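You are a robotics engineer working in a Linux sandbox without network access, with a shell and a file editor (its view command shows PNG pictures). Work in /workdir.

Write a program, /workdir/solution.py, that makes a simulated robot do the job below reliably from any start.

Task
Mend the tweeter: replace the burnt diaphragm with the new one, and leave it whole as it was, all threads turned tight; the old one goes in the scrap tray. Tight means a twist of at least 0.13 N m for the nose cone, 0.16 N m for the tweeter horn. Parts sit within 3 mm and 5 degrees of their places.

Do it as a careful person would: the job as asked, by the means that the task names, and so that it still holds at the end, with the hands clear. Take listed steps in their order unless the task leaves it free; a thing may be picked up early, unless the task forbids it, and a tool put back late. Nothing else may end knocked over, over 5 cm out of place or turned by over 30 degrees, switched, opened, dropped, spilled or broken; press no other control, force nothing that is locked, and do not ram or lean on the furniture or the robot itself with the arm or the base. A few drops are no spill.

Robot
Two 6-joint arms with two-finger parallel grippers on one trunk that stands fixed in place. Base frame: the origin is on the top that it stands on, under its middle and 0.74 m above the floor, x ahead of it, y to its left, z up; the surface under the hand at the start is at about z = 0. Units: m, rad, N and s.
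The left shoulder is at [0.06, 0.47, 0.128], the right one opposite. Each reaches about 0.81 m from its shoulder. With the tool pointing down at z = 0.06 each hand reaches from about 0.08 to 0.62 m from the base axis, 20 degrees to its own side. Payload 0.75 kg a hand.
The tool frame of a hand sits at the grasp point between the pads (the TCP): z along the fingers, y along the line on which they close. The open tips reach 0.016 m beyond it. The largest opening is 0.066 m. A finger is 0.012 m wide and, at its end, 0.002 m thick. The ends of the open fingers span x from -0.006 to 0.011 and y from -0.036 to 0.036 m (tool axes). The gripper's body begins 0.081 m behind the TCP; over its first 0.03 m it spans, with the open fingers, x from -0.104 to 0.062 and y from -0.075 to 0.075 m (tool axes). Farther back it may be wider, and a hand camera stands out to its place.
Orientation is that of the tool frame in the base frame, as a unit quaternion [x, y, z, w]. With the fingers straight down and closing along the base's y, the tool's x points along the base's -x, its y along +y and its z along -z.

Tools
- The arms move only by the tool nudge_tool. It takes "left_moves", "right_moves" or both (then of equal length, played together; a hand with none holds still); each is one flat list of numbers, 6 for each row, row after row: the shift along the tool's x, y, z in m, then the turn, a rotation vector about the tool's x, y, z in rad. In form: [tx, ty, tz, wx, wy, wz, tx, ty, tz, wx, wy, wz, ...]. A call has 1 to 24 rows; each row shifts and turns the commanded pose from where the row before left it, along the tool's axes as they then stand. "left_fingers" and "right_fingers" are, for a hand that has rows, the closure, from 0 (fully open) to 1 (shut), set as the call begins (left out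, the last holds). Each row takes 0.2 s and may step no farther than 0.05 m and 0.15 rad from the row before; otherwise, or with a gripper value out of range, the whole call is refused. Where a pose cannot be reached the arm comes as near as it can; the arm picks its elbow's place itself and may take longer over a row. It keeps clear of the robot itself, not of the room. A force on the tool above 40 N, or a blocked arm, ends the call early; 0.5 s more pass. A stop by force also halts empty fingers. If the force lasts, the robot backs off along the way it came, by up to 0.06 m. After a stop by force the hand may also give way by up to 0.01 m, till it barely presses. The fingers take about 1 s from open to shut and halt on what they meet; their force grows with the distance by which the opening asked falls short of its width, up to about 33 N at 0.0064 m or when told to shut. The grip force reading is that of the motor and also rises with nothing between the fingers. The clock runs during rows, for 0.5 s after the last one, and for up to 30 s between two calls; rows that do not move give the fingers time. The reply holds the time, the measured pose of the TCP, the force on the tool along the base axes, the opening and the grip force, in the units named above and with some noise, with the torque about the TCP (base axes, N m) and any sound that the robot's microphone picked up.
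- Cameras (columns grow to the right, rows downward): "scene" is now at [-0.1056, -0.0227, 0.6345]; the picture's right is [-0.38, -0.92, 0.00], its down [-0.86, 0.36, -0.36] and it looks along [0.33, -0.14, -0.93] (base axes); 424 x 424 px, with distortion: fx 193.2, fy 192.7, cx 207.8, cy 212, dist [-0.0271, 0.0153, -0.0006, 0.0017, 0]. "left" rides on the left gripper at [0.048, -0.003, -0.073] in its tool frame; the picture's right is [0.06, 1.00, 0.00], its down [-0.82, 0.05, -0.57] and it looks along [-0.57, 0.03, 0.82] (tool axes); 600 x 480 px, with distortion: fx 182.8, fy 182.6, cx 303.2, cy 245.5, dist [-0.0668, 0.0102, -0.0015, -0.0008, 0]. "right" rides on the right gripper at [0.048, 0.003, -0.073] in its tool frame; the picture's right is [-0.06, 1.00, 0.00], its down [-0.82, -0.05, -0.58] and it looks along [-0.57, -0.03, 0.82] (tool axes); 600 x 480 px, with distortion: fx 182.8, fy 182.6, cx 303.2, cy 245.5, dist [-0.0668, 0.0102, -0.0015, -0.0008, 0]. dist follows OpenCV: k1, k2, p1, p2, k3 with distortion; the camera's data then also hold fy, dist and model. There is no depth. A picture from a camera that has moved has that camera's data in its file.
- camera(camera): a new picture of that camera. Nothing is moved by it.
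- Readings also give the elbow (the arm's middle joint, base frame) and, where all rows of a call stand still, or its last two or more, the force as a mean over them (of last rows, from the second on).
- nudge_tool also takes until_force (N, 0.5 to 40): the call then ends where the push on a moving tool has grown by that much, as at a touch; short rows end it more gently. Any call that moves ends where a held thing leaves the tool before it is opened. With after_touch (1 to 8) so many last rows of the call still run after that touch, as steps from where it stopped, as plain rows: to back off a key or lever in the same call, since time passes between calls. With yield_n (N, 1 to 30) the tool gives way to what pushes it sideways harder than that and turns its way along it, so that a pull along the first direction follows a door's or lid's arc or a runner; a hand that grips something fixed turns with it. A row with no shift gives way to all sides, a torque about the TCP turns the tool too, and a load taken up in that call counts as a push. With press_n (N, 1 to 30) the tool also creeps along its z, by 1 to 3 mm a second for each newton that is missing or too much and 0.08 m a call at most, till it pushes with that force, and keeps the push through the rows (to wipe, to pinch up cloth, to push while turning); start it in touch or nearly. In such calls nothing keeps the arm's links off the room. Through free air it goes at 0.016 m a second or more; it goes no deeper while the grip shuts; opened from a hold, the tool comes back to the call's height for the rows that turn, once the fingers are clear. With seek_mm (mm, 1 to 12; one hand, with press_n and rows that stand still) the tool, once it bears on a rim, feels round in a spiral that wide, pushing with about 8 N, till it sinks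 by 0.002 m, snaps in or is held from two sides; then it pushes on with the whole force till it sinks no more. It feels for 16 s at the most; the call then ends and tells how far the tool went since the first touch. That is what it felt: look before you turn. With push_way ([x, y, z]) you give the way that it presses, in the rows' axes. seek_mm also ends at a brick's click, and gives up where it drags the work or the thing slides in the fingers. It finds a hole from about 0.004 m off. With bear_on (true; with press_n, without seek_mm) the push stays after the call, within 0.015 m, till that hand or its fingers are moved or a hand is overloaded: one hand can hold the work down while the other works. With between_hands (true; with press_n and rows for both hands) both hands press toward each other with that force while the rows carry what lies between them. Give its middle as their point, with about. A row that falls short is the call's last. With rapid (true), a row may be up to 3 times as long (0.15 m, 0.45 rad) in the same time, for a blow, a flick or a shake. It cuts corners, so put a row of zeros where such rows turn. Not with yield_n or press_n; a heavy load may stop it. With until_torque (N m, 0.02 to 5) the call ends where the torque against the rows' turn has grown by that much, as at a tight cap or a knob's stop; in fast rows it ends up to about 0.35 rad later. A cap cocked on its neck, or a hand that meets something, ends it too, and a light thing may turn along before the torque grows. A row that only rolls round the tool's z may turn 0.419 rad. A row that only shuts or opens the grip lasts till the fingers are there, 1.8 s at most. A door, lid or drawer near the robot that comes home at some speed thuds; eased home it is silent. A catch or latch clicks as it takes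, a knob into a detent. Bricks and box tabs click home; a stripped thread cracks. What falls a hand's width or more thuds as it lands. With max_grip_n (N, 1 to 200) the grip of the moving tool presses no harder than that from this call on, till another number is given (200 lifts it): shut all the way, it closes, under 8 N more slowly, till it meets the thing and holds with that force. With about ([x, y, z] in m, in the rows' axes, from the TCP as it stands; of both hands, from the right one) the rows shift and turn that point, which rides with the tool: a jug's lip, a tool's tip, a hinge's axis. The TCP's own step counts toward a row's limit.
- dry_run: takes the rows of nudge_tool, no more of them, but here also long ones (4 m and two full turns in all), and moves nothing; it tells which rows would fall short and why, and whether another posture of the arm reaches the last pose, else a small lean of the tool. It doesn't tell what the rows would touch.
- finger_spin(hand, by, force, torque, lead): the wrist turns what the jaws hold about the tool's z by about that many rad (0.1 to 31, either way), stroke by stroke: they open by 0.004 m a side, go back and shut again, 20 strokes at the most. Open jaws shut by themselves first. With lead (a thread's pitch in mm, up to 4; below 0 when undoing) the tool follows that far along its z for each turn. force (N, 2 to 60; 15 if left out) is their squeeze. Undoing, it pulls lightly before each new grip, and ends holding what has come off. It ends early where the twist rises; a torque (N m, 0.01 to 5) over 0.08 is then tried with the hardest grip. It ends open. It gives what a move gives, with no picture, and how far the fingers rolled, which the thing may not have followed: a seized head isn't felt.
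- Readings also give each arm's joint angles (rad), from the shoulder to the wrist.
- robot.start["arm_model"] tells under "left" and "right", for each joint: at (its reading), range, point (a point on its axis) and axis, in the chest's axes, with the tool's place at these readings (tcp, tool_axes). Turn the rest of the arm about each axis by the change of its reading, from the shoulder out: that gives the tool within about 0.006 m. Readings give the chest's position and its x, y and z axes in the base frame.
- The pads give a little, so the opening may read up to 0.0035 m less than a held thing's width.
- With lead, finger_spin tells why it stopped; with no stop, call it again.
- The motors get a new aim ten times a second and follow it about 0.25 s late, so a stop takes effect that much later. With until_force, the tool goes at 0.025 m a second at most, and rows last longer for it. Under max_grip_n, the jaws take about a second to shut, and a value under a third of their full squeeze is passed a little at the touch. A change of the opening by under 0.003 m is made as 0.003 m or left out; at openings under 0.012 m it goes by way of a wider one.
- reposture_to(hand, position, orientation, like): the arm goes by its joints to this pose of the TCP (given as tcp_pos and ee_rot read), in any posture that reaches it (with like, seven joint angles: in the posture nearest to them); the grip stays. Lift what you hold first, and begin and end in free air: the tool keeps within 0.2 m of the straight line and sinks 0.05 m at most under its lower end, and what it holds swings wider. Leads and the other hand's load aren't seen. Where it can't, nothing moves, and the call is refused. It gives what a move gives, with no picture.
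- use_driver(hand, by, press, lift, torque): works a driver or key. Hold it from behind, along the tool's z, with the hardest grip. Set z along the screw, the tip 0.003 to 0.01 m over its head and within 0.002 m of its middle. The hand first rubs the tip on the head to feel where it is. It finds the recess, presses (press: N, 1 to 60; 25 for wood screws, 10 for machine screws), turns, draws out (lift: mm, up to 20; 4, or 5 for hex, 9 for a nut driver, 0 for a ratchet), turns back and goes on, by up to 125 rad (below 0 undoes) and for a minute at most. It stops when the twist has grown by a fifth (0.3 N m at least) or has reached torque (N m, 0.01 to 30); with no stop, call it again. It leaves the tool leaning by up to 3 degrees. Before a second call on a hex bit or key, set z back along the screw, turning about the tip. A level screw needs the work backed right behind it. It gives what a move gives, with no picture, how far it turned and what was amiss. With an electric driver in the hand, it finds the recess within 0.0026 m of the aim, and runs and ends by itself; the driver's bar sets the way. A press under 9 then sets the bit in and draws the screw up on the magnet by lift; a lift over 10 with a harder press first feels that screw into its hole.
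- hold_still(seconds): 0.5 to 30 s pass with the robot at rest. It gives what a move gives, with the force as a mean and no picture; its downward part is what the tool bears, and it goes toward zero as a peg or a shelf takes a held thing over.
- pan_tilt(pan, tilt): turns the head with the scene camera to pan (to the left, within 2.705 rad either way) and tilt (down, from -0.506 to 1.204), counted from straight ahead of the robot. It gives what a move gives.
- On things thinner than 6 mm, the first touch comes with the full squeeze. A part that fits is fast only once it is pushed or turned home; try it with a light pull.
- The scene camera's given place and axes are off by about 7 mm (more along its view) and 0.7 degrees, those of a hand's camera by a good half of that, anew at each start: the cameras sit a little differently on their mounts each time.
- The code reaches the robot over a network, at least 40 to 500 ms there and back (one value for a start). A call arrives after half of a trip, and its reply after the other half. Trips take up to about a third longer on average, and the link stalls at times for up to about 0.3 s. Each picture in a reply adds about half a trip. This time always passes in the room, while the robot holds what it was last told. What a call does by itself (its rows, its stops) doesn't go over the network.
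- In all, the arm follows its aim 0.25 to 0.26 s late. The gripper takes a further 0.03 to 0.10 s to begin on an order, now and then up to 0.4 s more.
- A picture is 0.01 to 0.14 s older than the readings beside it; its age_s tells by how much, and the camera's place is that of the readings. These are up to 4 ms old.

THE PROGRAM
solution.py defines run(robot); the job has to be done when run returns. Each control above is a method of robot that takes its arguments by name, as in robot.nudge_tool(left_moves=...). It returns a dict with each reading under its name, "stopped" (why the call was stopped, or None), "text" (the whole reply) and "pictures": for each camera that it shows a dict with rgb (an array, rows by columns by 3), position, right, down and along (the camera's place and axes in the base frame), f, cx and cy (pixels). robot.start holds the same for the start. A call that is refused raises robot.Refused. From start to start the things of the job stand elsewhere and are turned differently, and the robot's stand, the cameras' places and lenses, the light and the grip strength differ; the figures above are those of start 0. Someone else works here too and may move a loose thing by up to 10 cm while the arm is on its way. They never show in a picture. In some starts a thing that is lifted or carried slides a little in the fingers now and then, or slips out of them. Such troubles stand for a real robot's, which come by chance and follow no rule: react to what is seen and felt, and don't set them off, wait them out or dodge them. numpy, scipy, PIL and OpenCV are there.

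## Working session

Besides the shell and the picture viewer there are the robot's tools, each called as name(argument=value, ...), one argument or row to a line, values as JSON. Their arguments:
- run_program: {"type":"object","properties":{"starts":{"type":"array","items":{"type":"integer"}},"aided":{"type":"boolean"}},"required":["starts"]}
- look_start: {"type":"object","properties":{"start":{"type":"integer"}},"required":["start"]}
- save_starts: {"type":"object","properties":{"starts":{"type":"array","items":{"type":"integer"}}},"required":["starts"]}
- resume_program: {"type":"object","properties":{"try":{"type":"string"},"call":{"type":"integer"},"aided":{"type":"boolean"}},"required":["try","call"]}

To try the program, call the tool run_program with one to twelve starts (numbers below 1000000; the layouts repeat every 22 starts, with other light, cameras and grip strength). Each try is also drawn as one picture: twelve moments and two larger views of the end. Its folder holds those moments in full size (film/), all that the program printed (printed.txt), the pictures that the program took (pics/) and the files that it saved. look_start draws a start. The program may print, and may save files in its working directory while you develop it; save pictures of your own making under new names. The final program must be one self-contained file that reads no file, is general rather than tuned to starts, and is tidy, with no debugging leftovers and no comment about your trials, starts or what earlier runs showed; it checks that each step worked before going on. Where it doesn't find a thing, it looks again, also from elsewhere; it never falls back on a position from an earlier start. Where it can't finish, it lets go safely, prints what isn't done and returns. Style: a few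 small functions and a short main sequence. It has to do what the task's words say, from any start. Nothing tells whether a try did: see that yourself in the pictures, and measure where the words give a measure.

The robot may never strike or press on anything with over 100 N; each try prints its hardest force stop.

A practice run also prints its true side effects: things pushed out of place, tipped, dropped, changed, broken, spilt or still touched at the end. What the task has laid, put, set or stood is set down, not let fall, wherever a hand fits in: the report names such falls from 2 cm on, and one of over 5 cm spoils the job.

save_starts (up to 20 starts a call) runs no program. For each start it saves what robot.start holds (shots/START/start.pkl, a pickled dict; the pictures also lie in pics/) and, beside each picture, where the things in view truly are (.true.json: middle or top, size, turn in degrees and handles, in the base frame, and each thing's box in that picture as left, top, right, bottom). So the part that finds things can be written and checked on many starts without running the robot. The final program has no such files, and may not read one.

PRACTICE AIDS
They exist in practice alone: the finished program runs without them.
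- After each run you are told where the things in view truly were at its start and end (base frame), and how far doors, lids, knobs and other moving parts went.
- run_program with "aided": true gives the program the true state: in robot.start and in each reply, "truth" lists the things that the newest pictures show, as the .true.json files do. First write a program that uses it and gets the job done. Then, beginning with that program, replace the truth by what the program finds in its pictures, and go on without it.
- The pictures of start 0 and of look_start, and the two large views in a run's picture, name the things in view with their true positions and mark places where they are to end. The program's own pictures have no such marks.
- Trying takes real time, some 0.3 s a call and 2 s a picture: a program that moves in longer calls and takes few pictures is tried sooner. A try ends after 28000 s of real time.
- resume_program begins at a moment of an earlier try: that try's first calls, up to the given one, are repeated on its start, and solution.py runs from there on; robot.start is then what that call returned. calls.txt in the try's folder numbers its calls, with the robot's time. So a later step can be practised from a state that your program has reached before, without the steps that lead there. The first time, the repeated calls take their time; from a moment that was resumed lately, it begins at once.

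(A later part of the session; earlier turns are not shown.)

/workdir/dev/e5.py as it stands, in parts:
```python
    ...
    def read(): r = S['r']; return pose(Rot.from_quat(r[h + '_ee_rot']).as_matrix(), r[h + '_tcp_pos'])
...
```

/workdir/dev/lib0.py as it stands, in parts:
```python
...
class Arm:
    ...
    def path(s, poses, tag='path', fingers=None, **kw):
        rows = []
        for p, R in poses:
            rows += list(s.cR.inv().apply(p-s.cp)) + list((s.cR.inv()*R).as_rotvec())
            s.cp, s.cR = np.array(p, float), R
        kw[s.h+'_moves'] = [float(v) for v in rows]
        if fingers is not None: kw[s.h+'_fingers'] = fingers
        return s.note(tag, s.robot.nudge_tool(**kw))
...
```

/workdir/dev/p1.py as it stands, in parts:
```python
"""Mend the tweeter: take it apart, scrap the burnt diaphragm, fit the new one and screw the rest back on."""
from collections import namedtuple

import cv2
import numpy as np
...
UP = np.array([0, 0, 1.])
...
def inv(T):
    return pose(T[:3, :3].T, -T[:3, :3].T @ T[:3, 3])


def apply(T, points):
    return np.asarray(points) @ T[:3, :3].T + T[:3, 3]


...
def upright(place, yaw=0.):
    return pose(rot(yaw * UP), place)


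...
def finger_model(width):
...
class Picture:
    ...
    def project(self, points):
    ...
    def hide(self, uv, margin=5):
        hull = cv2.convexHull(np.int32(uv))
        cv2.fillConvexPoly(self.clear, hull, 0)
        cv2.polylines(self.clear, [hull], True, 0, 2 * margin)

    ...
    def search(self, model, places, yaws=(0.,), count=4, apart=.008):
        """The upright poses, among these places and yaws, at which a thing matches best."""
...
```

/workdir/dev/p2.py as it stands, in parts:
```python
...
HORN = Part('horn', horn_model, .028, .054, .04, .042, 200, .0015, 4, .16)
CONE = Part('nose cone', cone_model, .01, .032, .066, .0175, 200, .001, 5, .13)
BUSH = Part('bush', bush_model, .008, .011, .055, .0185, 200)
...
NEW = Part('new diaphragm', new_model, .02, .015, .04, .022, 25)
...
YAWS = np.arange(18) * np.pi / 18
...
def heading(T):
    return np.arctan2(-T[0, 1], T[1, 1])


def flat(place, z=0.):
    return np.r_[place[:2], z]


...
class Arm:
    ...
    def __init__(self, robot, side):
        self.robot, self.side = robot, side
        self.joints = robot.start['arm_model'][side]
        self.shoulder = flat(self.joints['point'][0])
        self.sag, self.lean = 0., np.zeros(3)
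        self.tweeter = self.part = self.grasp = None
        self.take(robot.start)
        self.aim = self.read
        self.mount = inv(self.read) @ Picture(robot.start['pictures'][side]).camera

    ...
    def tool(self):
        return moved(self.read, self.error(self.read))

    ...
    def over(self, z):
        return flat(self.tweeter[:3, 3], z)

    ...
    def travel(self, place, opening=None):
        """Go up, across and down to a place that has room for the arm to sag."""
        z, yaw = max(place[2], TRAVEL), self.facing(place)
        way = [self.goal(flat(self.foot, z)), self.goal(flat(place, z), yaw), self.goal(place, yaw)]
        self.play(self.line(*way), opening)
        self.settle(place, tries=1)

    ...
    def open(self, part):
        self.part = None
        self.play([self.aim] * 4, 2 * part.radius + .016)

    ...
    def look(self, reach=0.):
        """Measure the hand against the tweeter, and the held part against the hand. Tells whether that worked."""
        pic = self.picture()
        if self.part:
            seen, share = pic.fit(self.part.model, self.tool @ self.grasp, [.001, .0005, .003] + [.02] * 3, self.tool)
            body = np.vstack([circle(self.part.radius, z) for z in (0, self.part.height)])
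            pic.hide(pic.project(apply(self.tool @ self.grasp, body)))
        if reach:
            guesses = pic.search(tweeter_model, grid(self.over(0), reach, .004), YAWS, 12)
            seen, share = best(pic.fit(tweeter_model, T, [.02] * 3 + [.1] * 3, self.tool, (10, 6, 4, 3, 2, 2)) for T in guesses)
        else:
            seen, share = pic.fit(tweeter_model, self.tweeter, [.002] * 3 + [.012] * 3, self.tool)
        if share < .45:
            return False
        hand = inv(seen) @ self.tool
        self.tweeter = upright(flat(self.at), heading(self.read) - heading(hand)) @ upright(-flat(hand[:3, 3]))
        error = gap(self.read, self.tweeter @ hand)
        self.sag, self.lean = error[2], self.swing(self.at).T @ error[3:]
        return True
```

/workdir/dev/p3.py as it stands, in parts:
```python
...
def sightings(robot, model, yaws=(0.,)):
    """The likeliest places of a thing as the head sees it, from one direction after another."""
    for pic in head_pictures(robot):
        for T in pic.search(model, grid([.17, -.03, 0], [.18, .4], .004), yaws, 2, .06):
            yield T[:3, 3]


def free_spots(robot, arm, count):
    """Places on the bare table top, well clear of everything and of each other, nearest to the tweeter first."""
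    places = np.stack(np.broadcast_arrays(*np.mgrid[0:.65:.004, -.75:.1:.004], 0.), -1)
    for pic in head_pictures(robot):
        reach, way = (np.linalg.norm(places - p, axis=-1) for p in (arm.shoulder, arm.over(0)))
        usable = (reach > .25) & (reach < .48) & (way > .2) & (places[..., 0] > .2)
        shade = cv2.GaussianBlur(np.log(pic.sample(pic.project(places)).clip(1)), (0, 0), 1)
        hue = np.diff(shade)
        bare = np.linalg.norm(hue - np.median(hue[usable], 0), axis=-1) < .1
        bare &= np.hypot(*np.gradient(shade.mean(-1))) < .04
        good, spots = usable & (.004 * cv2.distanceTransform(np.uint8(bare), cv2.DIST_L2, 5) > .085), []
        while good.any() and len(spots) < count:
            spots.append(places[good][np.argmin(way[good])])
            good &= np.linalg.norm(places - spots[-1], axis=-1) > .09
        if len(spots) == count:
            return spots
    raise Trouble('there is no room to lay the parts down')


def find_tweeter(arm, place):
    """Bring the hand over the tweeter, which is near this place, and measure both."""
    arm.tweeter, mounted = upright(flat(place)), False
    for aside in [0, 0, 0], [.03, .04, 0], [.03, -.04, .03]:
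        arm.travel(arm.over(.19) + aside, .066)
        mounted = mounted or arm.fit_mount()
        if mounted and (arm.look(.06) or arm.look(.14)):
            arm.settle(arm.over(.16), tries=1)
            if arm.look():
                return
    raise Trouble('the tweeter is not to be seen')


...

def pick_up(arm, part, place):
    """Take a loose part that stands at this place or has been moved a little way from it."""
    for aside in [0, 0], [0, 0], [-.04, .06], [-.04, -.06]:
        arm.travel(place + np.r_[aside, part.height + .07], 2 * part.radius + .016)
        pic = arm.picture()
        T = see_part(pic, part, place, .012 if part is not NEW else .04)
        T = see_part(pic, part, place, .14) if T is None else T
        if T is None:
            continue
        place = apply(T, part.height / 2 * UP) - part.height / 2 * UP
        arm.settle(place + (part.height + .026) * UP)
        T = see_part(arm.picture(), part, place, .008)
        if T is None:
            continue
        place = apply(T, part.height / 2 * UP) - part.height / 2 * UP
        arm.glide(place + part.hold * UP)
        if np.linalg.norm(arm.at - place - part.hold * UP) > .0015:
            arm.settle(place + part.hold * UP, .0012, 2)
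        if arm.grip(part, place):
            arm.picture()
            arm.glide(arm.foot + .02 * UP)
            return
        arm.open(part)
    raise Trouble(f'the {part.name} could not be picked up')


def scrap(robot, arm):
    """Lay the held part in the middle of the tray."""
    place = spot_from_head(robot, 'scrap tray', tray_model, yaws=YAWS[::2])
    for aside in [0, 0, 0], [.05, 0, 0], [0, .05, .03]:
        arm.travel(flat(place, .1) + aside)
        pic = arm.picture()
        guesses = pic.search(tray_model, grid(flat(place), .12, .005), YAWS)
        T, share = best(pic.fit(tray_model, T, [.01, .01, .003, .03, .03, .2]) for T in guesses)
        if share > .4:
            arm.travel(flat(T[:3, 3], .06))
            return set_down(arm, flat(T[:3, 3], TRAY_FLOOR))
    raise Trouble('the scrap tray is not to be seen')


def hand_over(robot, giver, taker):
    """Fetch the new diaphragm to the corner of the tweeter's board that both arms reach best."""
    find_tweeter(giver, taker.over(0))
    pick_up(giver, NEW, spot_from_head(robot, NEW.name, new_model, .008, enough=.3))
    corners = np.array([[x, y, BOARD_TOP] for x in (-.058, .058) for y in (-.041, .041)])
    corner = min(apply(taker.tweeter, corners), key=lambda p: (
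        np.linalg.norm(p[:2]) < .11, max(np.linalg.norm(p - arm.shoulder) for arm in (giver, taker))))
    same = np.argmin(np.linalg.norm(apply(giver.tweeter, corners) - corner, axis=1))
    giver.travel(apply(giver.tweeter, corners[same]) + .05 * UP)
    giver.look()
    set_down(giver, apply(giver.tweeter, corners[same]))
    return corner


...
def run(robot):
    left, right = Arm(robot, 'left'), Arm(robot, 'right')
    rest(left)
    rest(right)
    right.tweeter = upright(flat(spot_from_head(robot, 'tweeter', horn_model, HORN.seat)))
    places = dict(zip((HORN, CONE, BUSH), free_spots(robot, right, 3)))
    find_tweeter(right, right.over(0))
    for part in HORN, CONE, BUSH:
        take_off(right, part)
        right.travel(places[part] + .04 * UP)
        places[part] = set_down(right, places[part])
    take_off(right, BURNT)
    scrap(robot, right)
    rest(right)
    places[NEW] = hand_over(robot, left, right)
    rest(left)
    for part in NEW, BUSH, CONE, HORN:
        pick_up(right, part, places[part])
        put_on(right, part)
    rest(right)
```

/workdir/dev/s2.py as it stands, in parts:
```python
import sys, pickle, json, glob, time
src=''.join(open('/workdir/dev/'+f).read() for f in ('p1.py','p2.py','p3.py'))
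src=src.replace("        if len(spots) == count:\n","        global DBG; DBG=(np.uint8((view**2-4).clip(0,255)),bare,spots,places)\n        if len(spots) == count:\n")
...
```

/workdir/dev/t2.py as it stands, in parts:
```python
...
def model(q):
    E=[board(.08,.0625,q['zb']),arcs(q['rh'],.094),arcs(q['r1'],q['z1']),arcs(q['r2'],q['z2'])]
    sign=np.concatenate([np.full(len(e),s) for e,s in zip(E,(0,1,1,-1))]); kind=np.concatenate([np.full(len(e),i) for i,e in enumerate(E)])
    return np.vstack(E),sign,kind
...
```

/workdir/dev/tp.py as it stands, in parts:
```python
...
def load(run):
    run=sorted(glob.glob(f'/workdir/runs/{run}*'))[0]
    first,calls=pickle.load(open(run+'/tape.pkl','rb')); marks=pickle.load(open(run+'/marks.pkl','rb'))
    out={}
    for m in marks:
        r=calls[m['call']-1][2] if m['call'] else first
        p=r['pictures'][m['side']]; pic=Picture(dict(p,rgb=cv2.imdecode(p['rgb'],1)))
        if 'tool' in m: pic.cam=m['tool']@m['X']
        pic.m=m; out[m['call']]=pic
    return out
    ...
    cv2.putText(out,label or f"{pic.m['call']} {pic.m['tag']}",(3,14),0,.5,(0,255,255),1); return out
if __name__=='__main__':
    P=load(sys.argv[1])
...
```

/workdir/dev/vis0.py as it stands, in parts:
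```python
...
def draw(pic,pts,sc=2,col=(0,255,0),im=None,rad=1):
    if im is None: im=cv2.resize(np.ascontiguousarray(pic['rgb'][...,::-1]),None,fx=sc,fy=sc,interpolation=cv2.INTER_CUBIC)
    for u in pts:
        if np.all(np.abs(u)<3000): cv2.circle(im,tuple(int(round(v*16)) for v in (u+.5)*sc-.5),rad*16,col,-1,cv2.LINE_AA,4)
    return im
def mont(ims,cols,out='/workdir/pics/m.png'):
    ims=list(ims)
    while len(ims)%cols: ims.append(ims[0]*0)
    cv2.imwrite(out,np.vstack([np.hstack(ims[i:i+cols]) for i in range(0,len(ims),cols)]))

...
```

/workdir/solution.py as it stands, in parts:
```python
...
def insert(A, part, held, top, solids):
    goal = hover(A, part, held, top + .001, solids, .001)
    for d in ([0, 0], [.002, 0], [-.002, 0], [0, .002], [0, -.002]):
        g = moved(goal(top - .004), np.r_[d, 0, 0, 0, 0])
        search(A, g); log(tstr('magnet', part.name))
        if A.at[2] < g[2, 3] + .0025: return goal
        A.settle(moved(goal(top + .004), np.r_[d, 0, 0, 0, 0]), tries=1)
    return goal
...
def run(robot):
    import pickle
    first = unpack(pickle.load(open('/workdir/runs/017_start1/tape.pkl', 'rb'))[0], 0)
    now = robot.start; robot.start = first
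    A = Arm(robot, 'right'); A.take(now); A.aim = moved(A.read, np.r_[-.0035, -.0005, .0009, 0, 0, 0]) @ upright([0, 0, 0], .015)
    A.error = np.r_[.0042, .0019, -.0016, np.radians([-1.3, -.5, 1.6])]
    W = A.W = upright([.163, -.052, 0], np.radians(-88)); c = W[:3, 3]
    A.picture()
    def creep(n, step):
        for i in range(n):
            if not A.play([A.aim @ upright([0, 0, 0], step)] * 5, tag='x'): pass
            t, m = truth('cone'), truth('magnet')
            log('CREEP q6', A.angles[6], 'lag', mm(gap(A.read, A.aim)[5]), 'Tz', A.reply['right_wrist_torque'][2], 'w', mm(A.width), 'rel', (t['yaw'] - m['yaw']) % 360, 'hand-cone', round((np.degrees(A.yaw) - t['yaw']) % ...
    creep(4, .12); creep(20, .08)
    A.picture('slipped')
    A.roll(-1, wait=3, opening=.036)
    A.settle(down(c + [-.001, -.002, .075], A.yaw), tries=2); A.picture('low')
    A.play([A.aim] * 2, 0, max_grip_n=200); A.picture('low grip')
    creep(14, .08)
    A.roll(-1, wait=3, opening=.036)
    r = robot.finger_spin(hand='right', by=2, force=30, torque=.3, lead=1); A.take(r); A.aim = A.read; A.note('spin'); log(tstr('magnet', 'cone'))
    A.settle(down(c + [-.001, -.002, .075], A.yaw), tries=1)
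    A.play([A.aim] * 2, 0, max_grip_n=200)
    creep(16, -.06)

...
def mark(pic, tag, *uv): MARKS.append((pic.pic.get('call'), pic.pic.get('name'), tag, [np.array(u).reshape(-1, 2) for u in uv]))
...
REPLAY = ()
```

```bash
cd /workdir; python3 - <<'E'
s=open('dev/p3.py').read()
s=s.replace('''def find_tweeter(arm, place):
    """Bring the hand over the tweeter, which is near this place, and measure both."""
    arm.tweeter, mounted = upright(flat(place)), False
    for aside in [0, 0, 0], [.03, .04, 0], [.03, -.04, .03]:
        arm.travel(arm.over(.19) + aside, .066)
''','''def find_tweeter(arm, guesses):
    """Bring the hand over the tweeter, which is near one of these places, and measure both."""
    mounted = False
    for aside, place in zip(ASIDES, guesses):
        arm.tweeter = upright(flat(place))
        arm.travel(arm.over(.19) + aside, .066)
''')
s=s.replace('''def pick_up(arm, part, place):
    """Take a loose part that stands at this place or has been moved a little way from it."""
    for aside in [0, 0], [0, 0], [-.04, .06], [-.04, -.06]:
        arm.travel(place + np.r_[aside, part.height + .07], 2 * part.radius + .016)
''','''def pick_up(arm, part, guesses):
    """Take a loose part that stands at or near one of these places."""
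    for aside, place in zip(ASIDES, guesses):
        arm.travel(place + aside + (part.height + .07) * UP, 2 * part.radius + .016)
''')
s=s.replace('''    place = spot_from_head(robot, 'scrap tray', tray_model, yaws=YAWS[::2])
    for aside in [0, 0, 0], [.05, 0, 0], [0, .05, .03]:
''','''    for aside, place in zip(ASIDES, sightings(robot, tray_model, YAWS)):
''')
s=s.replace('''    find_tweeter(giver, taker.over(0))
    pick_up(giver, NEW, spot_from_head(robot, NEW.name, new_model, .008, enough=.3))
''','''    find_tweeter(giver, repeat(taker.over(0)))
    pick_up(giver, NEW, (place + .006 * UP for place in sightings(robot, far_diaphragm_model)))
''')
s=s.replace('''    right.tweeter = upright(flat(spot_from_head(robot, 'tweeter', horn_model, HORN.seat)))
    places = dict(zip((HORN, CONE, BUSH), free_spots(robot, right, 3)))
    find_tweeter(right, right.over(0))
''','''    places = dict(zip((HORN, CONE, BUSH), free_spots(robot, right, 3)))
    find_tweeter(right, sightings(robot, far_tweeter_model))
''').replace("pick_up(right, part, places[part])","pick_up(right, part, repeat(places[part]))")
s=s.replace("for p in (arm.shoulder, arm.over(0)))","for p in (arm.shoulder, [.2, 0, 0]))").replace("nearest to the tweeter first","nearest to the middle first").replace("(way > .2)","(way > .25)")
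open('dev/p3.py','w').write(s)
s=open('dev/p2.py').read().replace("YAWS = ","ASIDES = np.array([[0, 0, 0], [0, 0, .01], [.03, .04, .02], [.03, -.04, .02], [-.02, 0, .04]])\nYAWS = "); open('dev/p2.py','w').write(s)
s=open('dev/p1.py').read().replace("from collections import namedtuple\n","from collections import namedtuple\nfrom itertools import repeat\n"); open('dev/p1.py','w').write(s)
E
cat > dev/h2.py <<'E'


# ================================================================ dev harness
import pickle, traceback, time, sys, os
LOG = open('log.txt', 'w'); MARKS = []; TAPE = None; ARMS = {}
def fmt(v):
    if isinstance(v, np.ndarray): return '[' + ' '.join(f'{x:.4g}' for x in v.ravel()) + ']'
    return f'{v:.4g}' if isinstance(v, float) else str(v)
def log(*a): print(f'{len(TAPE.calls):3d}', *map(fmt, a), file=LOG, flush=True)
def mm(v): return np.round(np.asarray(v, float) * 1000, 1) + 0
def deg(v): return np.round(np.degrees(v), 1) + 0
def chain():
    f, out = sys._getframe(2), []
    while f and f.f_code.co_name != 'run':
        n = f.f_code.co_name
        if n[0] not in '_<' and n not in ('play', 'take', 'call'): out.append(n)
        f = f.f_back
    return '/'.join(out[::-1][-3:])
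def truth(name): return next((t for t in TAPE.truth if name in t['name']), None)
def tstr(arm, part=None):
    m, out = truth('magnet'), ''
    part = part or arm.part
    t = part and truth(part.name)
    if m and t and arm.tweeter is not None:
        rel = np.array(t['centre']) - flat(m['centre']) - part.height / 2 * UP
        out = f"TRUE {part.name[:4]} {fmt(mm(rel))} y{(t['yaw'] - m['yaw']) % 360:.0f} t{t['tilt']} my{m['yaw']:.0f}"
    return out
def pack(r):
    r = dict(r); r['pictures'] = {k: dict(p, rgb=cv2.imencode('.png', p['rgb'], [cv2.IMWRITE_PNG_COMPRESSION, 1])[1]) for k, p in (r.get('pictures') or {}).items()}
    return r
def unpack(r, n):
    r = dict(r); r['pictures'] = {k: dict(p, rgb=cv2.imdecode(p['rgb'], 1), call=n, name=k) for k, p in (r.get('pictures') or {}).items()}
    return r
class Refused(Exception): pass
class Tape:
    def __init__(s, robot, path=None, n=0):
        s.robot, s.calls, s.old, s.out = robot, [], [], open('tape.pkl', 'wb')
        s.Refused = robot.Refused if robot else Refused
        if path: s.src = open(path, 'rb'); s.first = pickle.load(s.src)
        else: s.first = pack(robot.start)
        s.n = n; pickle.dump(s.first, s.out)
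        s.start = unpack(s.first, 0); s.truth = s.start.get('truth', []); s.t0 = time.time()
    def __getattr__(s, name):
        def call(**kw):
            i = len(s.calls)
            if i < s.n:
                was, kw0, r = pickle.load(s.src)
                assert was == name, f'tape call {i + 1}: {was} against {name}'
            else:
                if s.robot is None: raise EOFError('end of tape')
                try: r = pack(getattr(s.robot, name)(**kw))
                except s.Refused as e: r = {'refused': str(e)}
            s.calls.append(name); pickle.dump((name, kw, r), s.out); s.out.flush()
            if 'refused' in r: log('REFUSED', r['refused']); raise s.Refused(r['refused'])
            if r.get('truth'): s.truth = list({t['name']: t for t in s.truth + r['truth']}.values())
            return unpack(r, i + 1)
        return call
def _wrap(cls, name):
    def deco(f):
        old = getattr(cls, name); setattr(cls, name, lambda s, *a, **k: f(old, s, *a, **k))
    return deco
@_wrap(Arm, 'take')
def _take(old, s, r):
    old(s, r); ARMS[s.side] = s
    if not TAPE.calls: return
    h = s.side; c = s.over(0) if s.tweeter is not None else 0
    s.lastpart = s.part or getattr(s, 'lastpart', None)
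    extra = ' '.join(l for l in r['text'].split('\n') if not l.startswith(('t:', 'left_', 'right_', 'chest', 'head', 'left joints', 'right joints')))
    log(chain(), f"t{r['t']:.0f} {h[0]}", 'foot' if s.part else 'tcp', mm(s.foot - c), 'lag', mm((s.read - s.aim)[:3, 3]), 'tilt', deg(s.tool[:2, 2]), 'q6', s.angles[6], 'F', np.array(r[h + '_contact_force']), 'Tz', r[h + '_wrist_torque'][2], 'w', mm(s.width), r[h + '_gripper_force'], tstr(s, s.lastpart), ('STOP ' + r['stopped']) if r['stopped'] else '', 'NOTE ' + extra if extra.strip() else '')
@_wrap(Arm, 'picture')
def _picture(old, s, *a, **k):
    pic = old(s, *a, **k)
    MARKS.append(dict(call=pic.data['call'], side=s.side, tag=chain(), tool=s.tool, read=s.read, X=s.mount, W=s.tweeter, width=s.width, truth=list(TAPE.truth), part=s.part and s.part.name, grasp=s.grasp, uv=[], fits=[]))
    pic.mark = MARKS[-1]
    return pic
def _note(pic, model, T0, T, share):
    name = model.__name__[:-6]
    if hasattr(pic, 'mark'):
        pic.mark['uv'].append(pic.project(apply(T, model(apply(inv(T), pic.camera[:3, 3]))[0][:, 2]))); pic.mark['fits'].append((name, T, share))
    log('  FIT', name, round(float(share), 2), 'moved', mm((T - T0)[:3, 3]), 'tilt', deg(T[:2, 2]), 'at', mm(T[:3, 3]))
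class _Fit(tuple): pass
@_wrap(Picture, 'fit')
def _fit(old, s, model, T0, *a, **k):
    out = _Fit(old(s, model, T0, *a, **k)); out.args = s, model, T0
    if sys._getframe(2).f_code.co_name != '<genexpr>': _note(s, model, T0, *out)
    return out
_best = best
def best(fits):
    f = _best(fits)
    if hasattr(f, 'args'): _note(*f.args, *f)
    return f
@_wrap(Arm, 'look')
def _look(old, s, *a, **k):
    W = s.tweeter; ok = old(s, *a, **k)
    log('  LOOK', chain(), ok, 'tweeter moved', mm((s.tweeter - W)[:2, 3]), 'yaw', deg(heading(s.tweeter)), 'sag', mm(s.sag), 'lean', deg(s.lean[:2]), 'foot' if s.part else 'tcp', mm(s.foot - s.over(0)), tstr(s))
    return ok
_run = run
def run(robot):
    global TAPE
    TAPE = Tape(robot, *REPLAY)
    try: _run(TAPE)
    except Exception: traceback.print_exc(file=LOG); print(traceback.format_exc()[-300:])
    finally:
        log('real seconds', round(time.time() - TAPE.t0)); LOG.flush()
        pickle.dump(MARKS, open('marks.pkl', 'wb'))
E
cat > dev/b2.py <<'E'
# b2.py [final | extra.py...] [@run n]  -> solution.py
import sys, glob
a = sys.argv[1:]; rep = ()
if len(a) >= 2 and a[-2].startswith('@'):
    rep = (sorted(glob.glob(f'/workdir/runs/{a[-2][1:]}*'))[0] + '/tape.pkl', int(a[-1])); a = a[:-2]
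rd = lambda f: open('/workdir/dev/' + f).read()
src = ''.join(map(rd, ('p1.py', 'p2.py', 'p3.py')))
if a != ['final']: src += ''.join(map(rd, a)) + rd('h2.py') + f'REPLAY = {rep!r}\n'
open('/workdir/solution.py', 'w').write(src)
E
cat > dev/v.py <<'E'
# v.py RUN            : list pictures;  v.py RUN cols scale x0,y0,x1,y1 call...  -> pics/m.png (call_ = no overlay)
import pickle, glob, sys
exec(''.join(open('/workdir/dev/'+f).read() for f in ('p1.py','p2.py','p3.py')))
sys.path.insert(0,'/workdir/dev')
from vis0 import draw, mont
def folder(run): return sorted(glob.glob(f'/workdir/runs/{run}') or glob.glob(f'/workdir/runs/{run}*'))[0]
def tape(run):
    f=open(folder(run)+'/tape.pkl','rb'); out=[(None,None,pickle.load(f))]
    while True:
        try: out.append(pickle.load(f))
        except EOFError: return out
def marks(run): return {m['call']:m for m in pickle.load(open(folder(run)+'/marks.pkl','rb'))}
def picture(calls,m,hide=True):
    p=calls[m['call']][2]['pictures'][m['side']]; pic=Picture(dict(p,rgb=cv2.imdecode(p['rgb'],1))); pic.camera=m['tool']@m['X']; pic.m=m
    for uv in np.split(pic.project(apply(m['tool'], finger_model(m['width'])[0][:, 2])), 2) if hide else []:
        pic.hide(np.vstack([uv, 9 * uv[0] - 8 * uv[5], 9 * uv[-1] - 8 * uv[9]]))
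    return pic
def crop(pic,box,sc,pts=(),gamma=.75,label=None):
    im=(255*(pic.data['rgb']/255.)**gamma).astype(np.uint8); x0,y0,x1,y1=map(int,box)
    im=cv2.copyMakeBorder(im,200,200,200,200,0)[y0+200:y1+200,x0+200:x1+200]
    out=draw(dict(rgb=im),[],sc)
    for u,col in zip(pts,[(0,255,0),(255,0,255),(255,255,0),(0,0,255)]*5): draw(None,np.reshape(u,(-1,2))-[x0,y0],sc,col,out)
    cv2.putText(out,label or f"{pic.m['call']} {pic.m['tag'][-24:]}",(3,14),0,.45,(0,255,255),1); return out
if __name__=='__main__':
    M=marks(sys.argv[1])
    if len(sys.argv)==2: print([(k,m['tag']) for k,m in M.items()]); sys.exit()
    C=tape(sys.argv[1])
    mont([crop(picture(C,M[int(k.strip('_'))]),sys.argv[4].split(','),float(sys.argv[3]),M[int(k)]['uv'] if not k.endswith('_') else ()) for k in sys.argv[5:]],int(sys.argv[2]))
E
python3 dev/b2.py; mkdir -p /tmp/t && cd /tmp/t && python3 - <<'E'
import pickle,sys,numpy as np
sys.path.insert(0,'/workdir')
import solution as S
st=pickle.load(open('/workdir/shots/1/start.pkl','rb'))
class R:
    start=st
    class Refused(Exception): pass
    def nudge_tool(s,**k): return dict(st,pictures={})
    def pan_tilt(s,**k): return dict(st,pictures={})
    def camera(s,camera): return dict(pictures=st['pictures'])
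S.run(R())
E
cut -c1-170 log.txt | head -30
```

```text
py", line 725, in run
    find_tweeter(right, sightings(robot, far_tweeter_model))
    ~~~~~~~~~~~~^^^^^^^^^^^^^^^^^^^^^^^^^^^^^^^^^^^^^^^^^^^^
  File "/workdir/solution.py", line 509, in find_tweeter
    raise Trouble('the tweeter is not to be seen')
solution.Trouble: the tweeter is not to be seen

  1 rest/travel t0 l tcp [287.5 16 217.9] lag [-12.5 -407 -42.1] tilt [-0.5 1.1] q6 1.098 F [-0.3 -0.3 -0.2] Tz 0.02 w 66 0   
  2 rest/travel/settle t0 l tcp [287.5 16 217.9] lag [-12.5 -407 -42.1] tilt [-0.5 1.1] q6 1.098 F [-0.3 -0.3 -0.2] Tz 0.02 w 66 0   
  3 rest/travel t0 r tcp [367.9 -409.1 303.3] lag [67.9 13.9 43.3] tilt [-1 -0.3] q6 0.19 F [0.1 -0.2 -0.3] Tz -0.01 w 66 0.1   
  4 rest/travel/settle t0 r tcp [367.9 -409.1 303.3] lag [67.9 13.9 43.3] tilt [-1 -0.3] q6 0.19 F [0.1 -0.2 -0.3] Tz -0.01 w 66 0.1   
  9 find_tweeter/travel t0 r tcp [205.9 -359.1 303.3] lag [205.9 -359.1 113.3] tilt [-1 -0.3] q6 0.19 F [0.1 -0.2 -0.3] Tz -0.01 w 66 0.1   
 10 find_tweeter/travel/settle t0 r tcp [205.9 -359.1 303.3] lag [205.9 -359.1 113.3] tilt [-1 -0.3] q6 0.19 F [0.1 -0.2 -0.3] Tz -0.01 w 66 0.1   
 11   FIT <l 0.97 moved [-0.7 -0.8 4] tilt [-1.1 -0.6] at [367.2 -410 302.3]
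 12   FIT tweeter 0.38 moved [5.9 -25.2 30.3] tilt [5.1 -2] at [227.9 -79.2 30.3]
 12   LOOK find_tweeter False tweeter moved [0 0] yaw 0 sag 0 lean [0 0] tcp [205.9 -359.1 303.3] 
 13   FIT tweeter 0.36 moved [-4.6 -21.5 17.8] tilt [-1.5 0.1] at [297.4 -11.5 17.8]
 13   LOOK find_tweeter False tweeter moved [0 0] yaw 0 sag 0 lean [0 0] tcp [205.9 -359.1 303.3] 
 14 find_tweeter/travel t0 r tcp [181.9 -179.1 303.3] lag [181.9 -179.1 103.3] tilt [-1 -0.3] q6 0.19 F [0.1 -0.2 -0.3] Tz -0.01 w 66 0.1   
 15 find_tweeter/travel/settle t0 r tcp [181.9 -179.1 303.3] lag [181.9 -179.1 103.3] tilt [-1 -0.3] q6 0.19 F [0.1 -0.2 -0.3] Tz -0.01 w 66 0.1   
 16   FIT tweeter 0.37 moved [-1.8 -8.6 23.6] tilt [5 1.1] at [164.2 -262.6 23.6]
 16   LOOK find_tweeter False tweeter moved [0 0] yaw 0 sag 0 lean [0 0] tcp [181.9 -179.1 303.3] 
 17   FIT tweeter 0.29 moved [-0.2 -15.8 17.2] tilt [7.3 8.6] at [317.8 -121.8 17.2]
 17   LOOK find_tweeter False tweeter moved [0 0] yaw 0 sag 0 lean [0 0] tcp [181.9 -179.1 303.3] 
 20 find_tweeter/travel t0 r tcp [205.9 -359.1 303.3] lag [175.9 -399.1 93.3] tilt [-1 -0.3] q6 0.19 F [0.1 -0.2 -0.3] Tz -0.01 w 66 0.1   
 21 find_tweeter/travel/settle t0 r tcp [205.9 -359.1 303.3] lag [175.9 -399.1 93.3] tilt [-1 -0.3] q6 0.19 F [0.1 -0.2 -0.3] Tz -0.01 w 66 0.1   
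 22   FIT tweeter 0.38 moved [5.9 -25.2 30.3] tilt [5.1 -2] at [227.9 -79.2 30.3]
 22   LOOK find_tweeter False tweeter moved [0 0] yaw 0 sag 0 lean [0 0] tcp [205.9 -359.1 303.3] 
 23   FIT tweeter 0.36 moved [-4.6 -21.5 17.8] tilt [-1.5 0.1] at [297.4 -11.5 17.8]
 23   LOOK find_tweeter False tweeter moved [0 0] yaw 0 sag 0 lean [0 0] tcp [205.9 -359.1 303.3] 
 24 find_tweeter/travel t0 r tcp [181.9 -179.1 303.3] lag [151.9 -139.1 93.3] tilt [-1 -0.3] q6 0.19 F [0.1 -0.2 -0.3] Tz -0.01 w 66 0.1   
 25 find_tweeter/travel/settle t0 r tcp [181.9 -179.1 303.3] lag [151.9 -139.1 93.3] tilt [-1 -0.3] q6 0.19 F [0.1 -0.2 -0.3] Tz -0.01 w 66 0.1   
 26   FIT tweeter 0.37 moved [-1.8 -8.6 23.6] tilt [5 1.1] at [164.2 -262.6 23.6]
 26   LOOK find_tweeter False tweeter moved [0 0] yaw 0 sag 0 lean [0 0] tcp [181.9 -179.1 303.3] 
 27   FIT tweeter 0.29 moved [-0.2 -15.8 17.2] tilt [7.3 8.6] at [317.8 -121.8 17.2]
 27   LOOK find_tweeter False tweeter moved [0 0] yaw 0 sag 0 lean [0 0] tcp [181.9 -179.1 303.3] 
 30 find_tweeter/travel t0 r tcp [205.9 -359.1 303.3] lag [225.9 -359.1 73.3] tilt [-1 -0.3] q6 0.19 F [0.1 -0.2 -0.3] Tz -0.01 w 66 0.1   
```

```bash
cd /workdir; sed -i 's/        if share < .45:/        if share < (.55 if reach else .42):/' dev/p2.py; python3 dev/b2.py
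```

```text
(no output)
```

run_program(
  starts=[1,10,21,11],
  aided=true,
)

```text
start 1: the program ran to its end; ended at 326 s after 160 calls; force stops 0; side effects: tw dome old is still touched; picture: runs/019_start1/film.png
truly, at the start (base frame, m): tweeter magnet middle [0.163, -0.052, 0.037], turned -88.0 degrees; new diaphragm middle [0.089, 0.118, 0.016], turned 59.0 degrees; brass bush middle [0.163, -0.052, 0.06], turned -88.0 degrees; nose cone middle [0.163, -0.052, 0.082], turned -88.0 degrees; tweeter horn middle [0.163, -0.052, 0.067], turned -88.0 degrees; burnt diaphragm middle [0.163, -0.052, 0.047], turned -88.0 degrees; scrap top [0.18, -0.279, 0.004], turned -121.0 degrees; tweeter leaflet middle [0.393, -0.022, 0.133], turned -83.0 degrees; peg board middle [0.171, 0.165, 0.008], turned -94.0 degrees; scrap tray middle [0.18, -0.279, 0.014], turned -121.0 degrees; blue t-shirt middle [0.367, 0.428, 0.044], its own corners (two of the hem, then the upper outer ends) [[0.359, 0.522, 0.003], [0.386, 0.418, 0.002], [0.239, 0.509, 0.012], [0.427, 0.497, 0.001]], the middle of its top edge [0.336, 0.318, 0.005], 12% lying open
truly, at the end (base frame, m): tweeter magnet middle [0.161, -0.054, 0.037], turned -87.0 degrees; new diaphragm middle [0.089, 0.118, 0.016], turned 59.0 degrees; brass bush middle [0.307, -0.427, 0.006], turned -56.0 degrees; nose cone middle [0.421, -0.36, 0.016], turned -129.0 degrees; tweeter horn middle [0.333, -0.339, 0.027], turned -80.0 degrees; burnt diaphragm middle [0.226, 0.069, 0.125], turned -21.0 degrees; scrap top [0.18, -0.279, 0.004], turned -121.0 degrees; peg board middle [0.171, 0.165, 0.008], turned -94.0 degrees; tweeter leaflet middle [0.393, -0.022, 0.133], turned -83.0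 degrees; blue t-shirt middle [0.367, 0.428, 0.044], its own corners (two of the hem, then the upper outer ends) [[0.359, 0.522, 0.003], [0.386, 0.418, 0.002], [0.239, 0.509, 0.012], [0.427, 0.497, 0.001]], the middle of its top edge [0.336, 0.318, 0.005], 12% lying open; scrap tray middle [0.18, -0.279, 0.014], turned -121.0 degrees
on.py", line 839, in run
    try: _run(TAPE)
         ~~~~^^^^^^
  File "solution.py", line 731, in run
    scrap(robot, right)
    ~~~~~^^^^^^^^^^^^^^
  File "solution.py", line 634, in scrap
    raise Trouble('the scrap tray is not to be seen')
<run_path>.Trouble: the scrap tray is not to be seen

start 10: the program ran to its end; ended at 132 s after 64 calls; force stops 0; side effects: tw horn is still touched; picture: runs/019_start10/film.png
truly, at the start (base frame, m): tweeter magnet middle [0.16, 0.009, 0.037], turned -116.0 degrees; new diaphragm middle [0.172, 0.23, 0.016], turned 23.0 degrees; nose cone middle [0.16, 0.009, 0.082], turned -116.0 degrees; tweeter horn middle [0.16, 0.009, 0.067], turned -116.0 degrees; scrap top [0.175, -0.236, 0.004], turned -62.0 degrees; tweeter leaflet middle [0.404, -0.069, 0.133], turned -91.0 degrees; peg board middle [0.16, 0.269, 0.008], turned -120.0 degrees; scrap tray middle [0.175, -0.236, 0.014], turned -62.0 degrees; blue t-shirt middle [0.367, 0.528, 0.044], its own corners (two of the hem, then the upper outer ends) [[0.359, 0.622, 0.003], [0.386, 0.518, 0.002], [0.239, 0.609, 0.012], [0.427, 0.597, 0.001]], the middle of its top edge [0.336, 0.418, 0.005], 12% lying open
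truly, at the end (base frame, m): tweeter magnet middle [0.145, -0.023, 0.037], turned 135.0 degrees; new diaphragm middle [0.172, 0.23, 0.016], turned 23.0 degrees; nose cone middle [0.145, -0.023, 0.082], turned 135.0 degrees; tweeter horn middle [0.145, -0.023, 0.072], turned -47.0 degrees; scrap top [0.175, -0.236, 0.004], turned -62.0 degrees; tweeter leaflet middle [0.404, -0.069, 0.133], turned -91.0 degrees; blue t-shirt middle [0.367, 0.528, 0.044], its own corners (two of the hem, then the upper outer ends) [[0.359, 0.622, 0.003], [0.386, 0.518, 0.002], [0.239, 0.609, 0.012], [0.427, 0.597, 0.001]], the middle of its top edge [0.336, 0.418, 0.005], 12% lying open; scrap tray middle [0.175, -0.236, 0.014], turned -62.0 degrees; peg board middle [0.16, 0.269, 0.008], turned -120.0 degrees
tions)
    ~~~~~~~~~^^^^^^^^^^^^^^^^^^^^^^^^^^^^^^^^^^^^^^^^^^^^^^^^^^^^^^^^^^^^^^^^^^^^^^^^^^^^^^^^^^
  File "solution.py", line 353, in play
    raise Trouble(self.stopped)
<run_path>.Trouble: stopped in row 15 (right hand): the held thing left the tool; the commanded pose is now the measured one

start 21: the program ran to its end; ended at 337 s after 166 calls; force stops 0; side effects: tw dome old is still touched; picture: runs/019_start21/film.png
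truly, at the start (base frame, m): tweeter magnet middle [0.175, -0.08, 0.037], turned -92.0 degrees; new diaphragm middle [0.101, 0.094, 0.016], turned 29.0 degrees; nose cone middle [0.175, -0.08, 0.082], turned -92.0 degrees; tweeter horn middle [0.175, -0.08, 0.067], turned -92.0 degrees; scrap top [0.163, -0.326, 0.004], turned -67.0 degrees; blue t-shirt middle [0.368, 0.478, 0.044], its own corners (two of the hem, then the upper outer ends) [[0.36, 0.572, 0.003], [0.386, 0.468, 0.002], [0.239, 0.559, 0.012], [0.427, 0.547, 0.001]], the middle of its top edge [0.336, 0.368, 0.005], 12% lying open; scrap tray middle [0.163, -0.326, 0.014], turned -67.0 degrees; peg board middle [0.157, 0.199, 0.008], turned -80.0 degrees
truly, at the end (base frame, m): tweeter magnet middle [0.173, -0.085, 0.037], turned -93.0 degrees; new diaphragm middle [0.101, 0.094, 0.016], turned 29.0 degrees; brass bush middle [0.327, -0.431, 0.006], turned -58.0 degrees; nose cone middle [0.415, -0.364, 0.016], turned -126.0 degrees; tweeter horn middle [0.33, -0.342, 0.027], turned -77.0 degrees; burnt diaphragm middle [0.136, -0.328, 0.147], turned -5.0 degrees; scrap top [0.163, -0.326, 0.004], turned -67.0 degrees; scrap tray middle [0.163, -0.326, 0.014], turned -67.0 degrees; blue t-shirt middle [0.368, 0.478, 0.044], its own corners (two of the hem, then the upper outer ends) [[0.36, 0.572, 0.003], [0.386, 0.468, 0.002], [0.239, 0.559, 0.012], [0.427, 0.547, 0.001]], the middle of its top edge [0.336, 0.368, 0.005], 12% lying open; peg board middle [0.157, 0.199, 0.008], turned -80.0 degrees; tweeter leaflet middle [0.383, -0.014, 0.133], turned -88.0 degrees
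on.py", line 839, in run
    try: _run(TAPE)
         ~~~~^^^^^^
  File "solution.py", line 731, in run
    scrap(robot, right)
    ~~~~~^^^^^^^^^^^^^^
  File "solution.py", line 634, in scrap
    raise Trouble('the scrap tray is not to be seen')
<run_path>.Trouble: the scrap tray is not to be seen

start 11: the program ran to its end; ended at 366 s after 176 calls; force stops 0; side effects: tw dome old is still touched; picture: runs/019_start11/film.png
truly, at the start (base frame, m): tweeter magnet middle [0.222, -0.039, 0.037], turned -91.0 degrees; new diaphragm middle [0.104, 0.151, 0.013], turned 0.0 degrees; nose cone middle [0.222, -0.039, 0.082], turned -91.0 degrees; tweeter horn middle [0.222, -0.039, 0.067], turned -91.0 degrees; burnt diaphragm middle [0.222, -0.039, 0.047], turned -91.0 degrees; scrap top [0.128, -0.205, 0.004], turned -94.0 degrees; tweeter leaflet middle [0.405, 0.062, 0.133], turned -90.0 degrees; peg board middle [0.189, 0.236, 0.008], turned -86.0 degrees; scrap tray middle [0.128, -0.205, 0.014], turned -94.0 degrees
truly, at the end (base frame, m): tweeter magnet middle [0.222, -0.04, 0.037], turned -91.0 degrees; new diaphragm middle [0.104, 0.151, 0.013], turned 0.0 degrees; nose cone middle [0.377, -0.261, 0.016], turned -107.0 degrees; tweeter horn middle [0.288, -0.241, 0.027], turned -57.0 degrees; burnt diaphragm middle [0.272, 0.051, 0.128], turned -120.0 degrees; scrap top [0.128, -0.205, 0.004], turned -94.0 degrees; tweeter leaflet middle [0.405, 0.062, 0.133], turned -90.0 degrees; peg board middle [0.189, 0.236, 0.008], turned -86.0 degrees; blue t-shirt middle [0.367, 0.528, 0.044], its own corners (two of the hem, then the upper outer ends) [[0.359, 0.622, 0.003], [0.386, 0.518, 0.002], [0.239, 0.609, 0.012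], [0.427, 0.597, 0.001]], the middle of its top edge [0.336, 0.418, 0.005], 12% lying open; scrap tray middle [0.128, -0.205, 0.014], turned -94.0 degrees
on.py", line 839, in run
    try: _run(TAPE)
         ~~~~^^^^^^
  File "solution.py", line 731, in run
    scrap(robot, right)
    ~~~~~^^^^^^^^^^^^^^
  File "solution.py", line 634, in scrap
    raise Trouble('the scrap tray is not to be seen')
<run_path>.Trouble: the scrap tray is not to be seen
```

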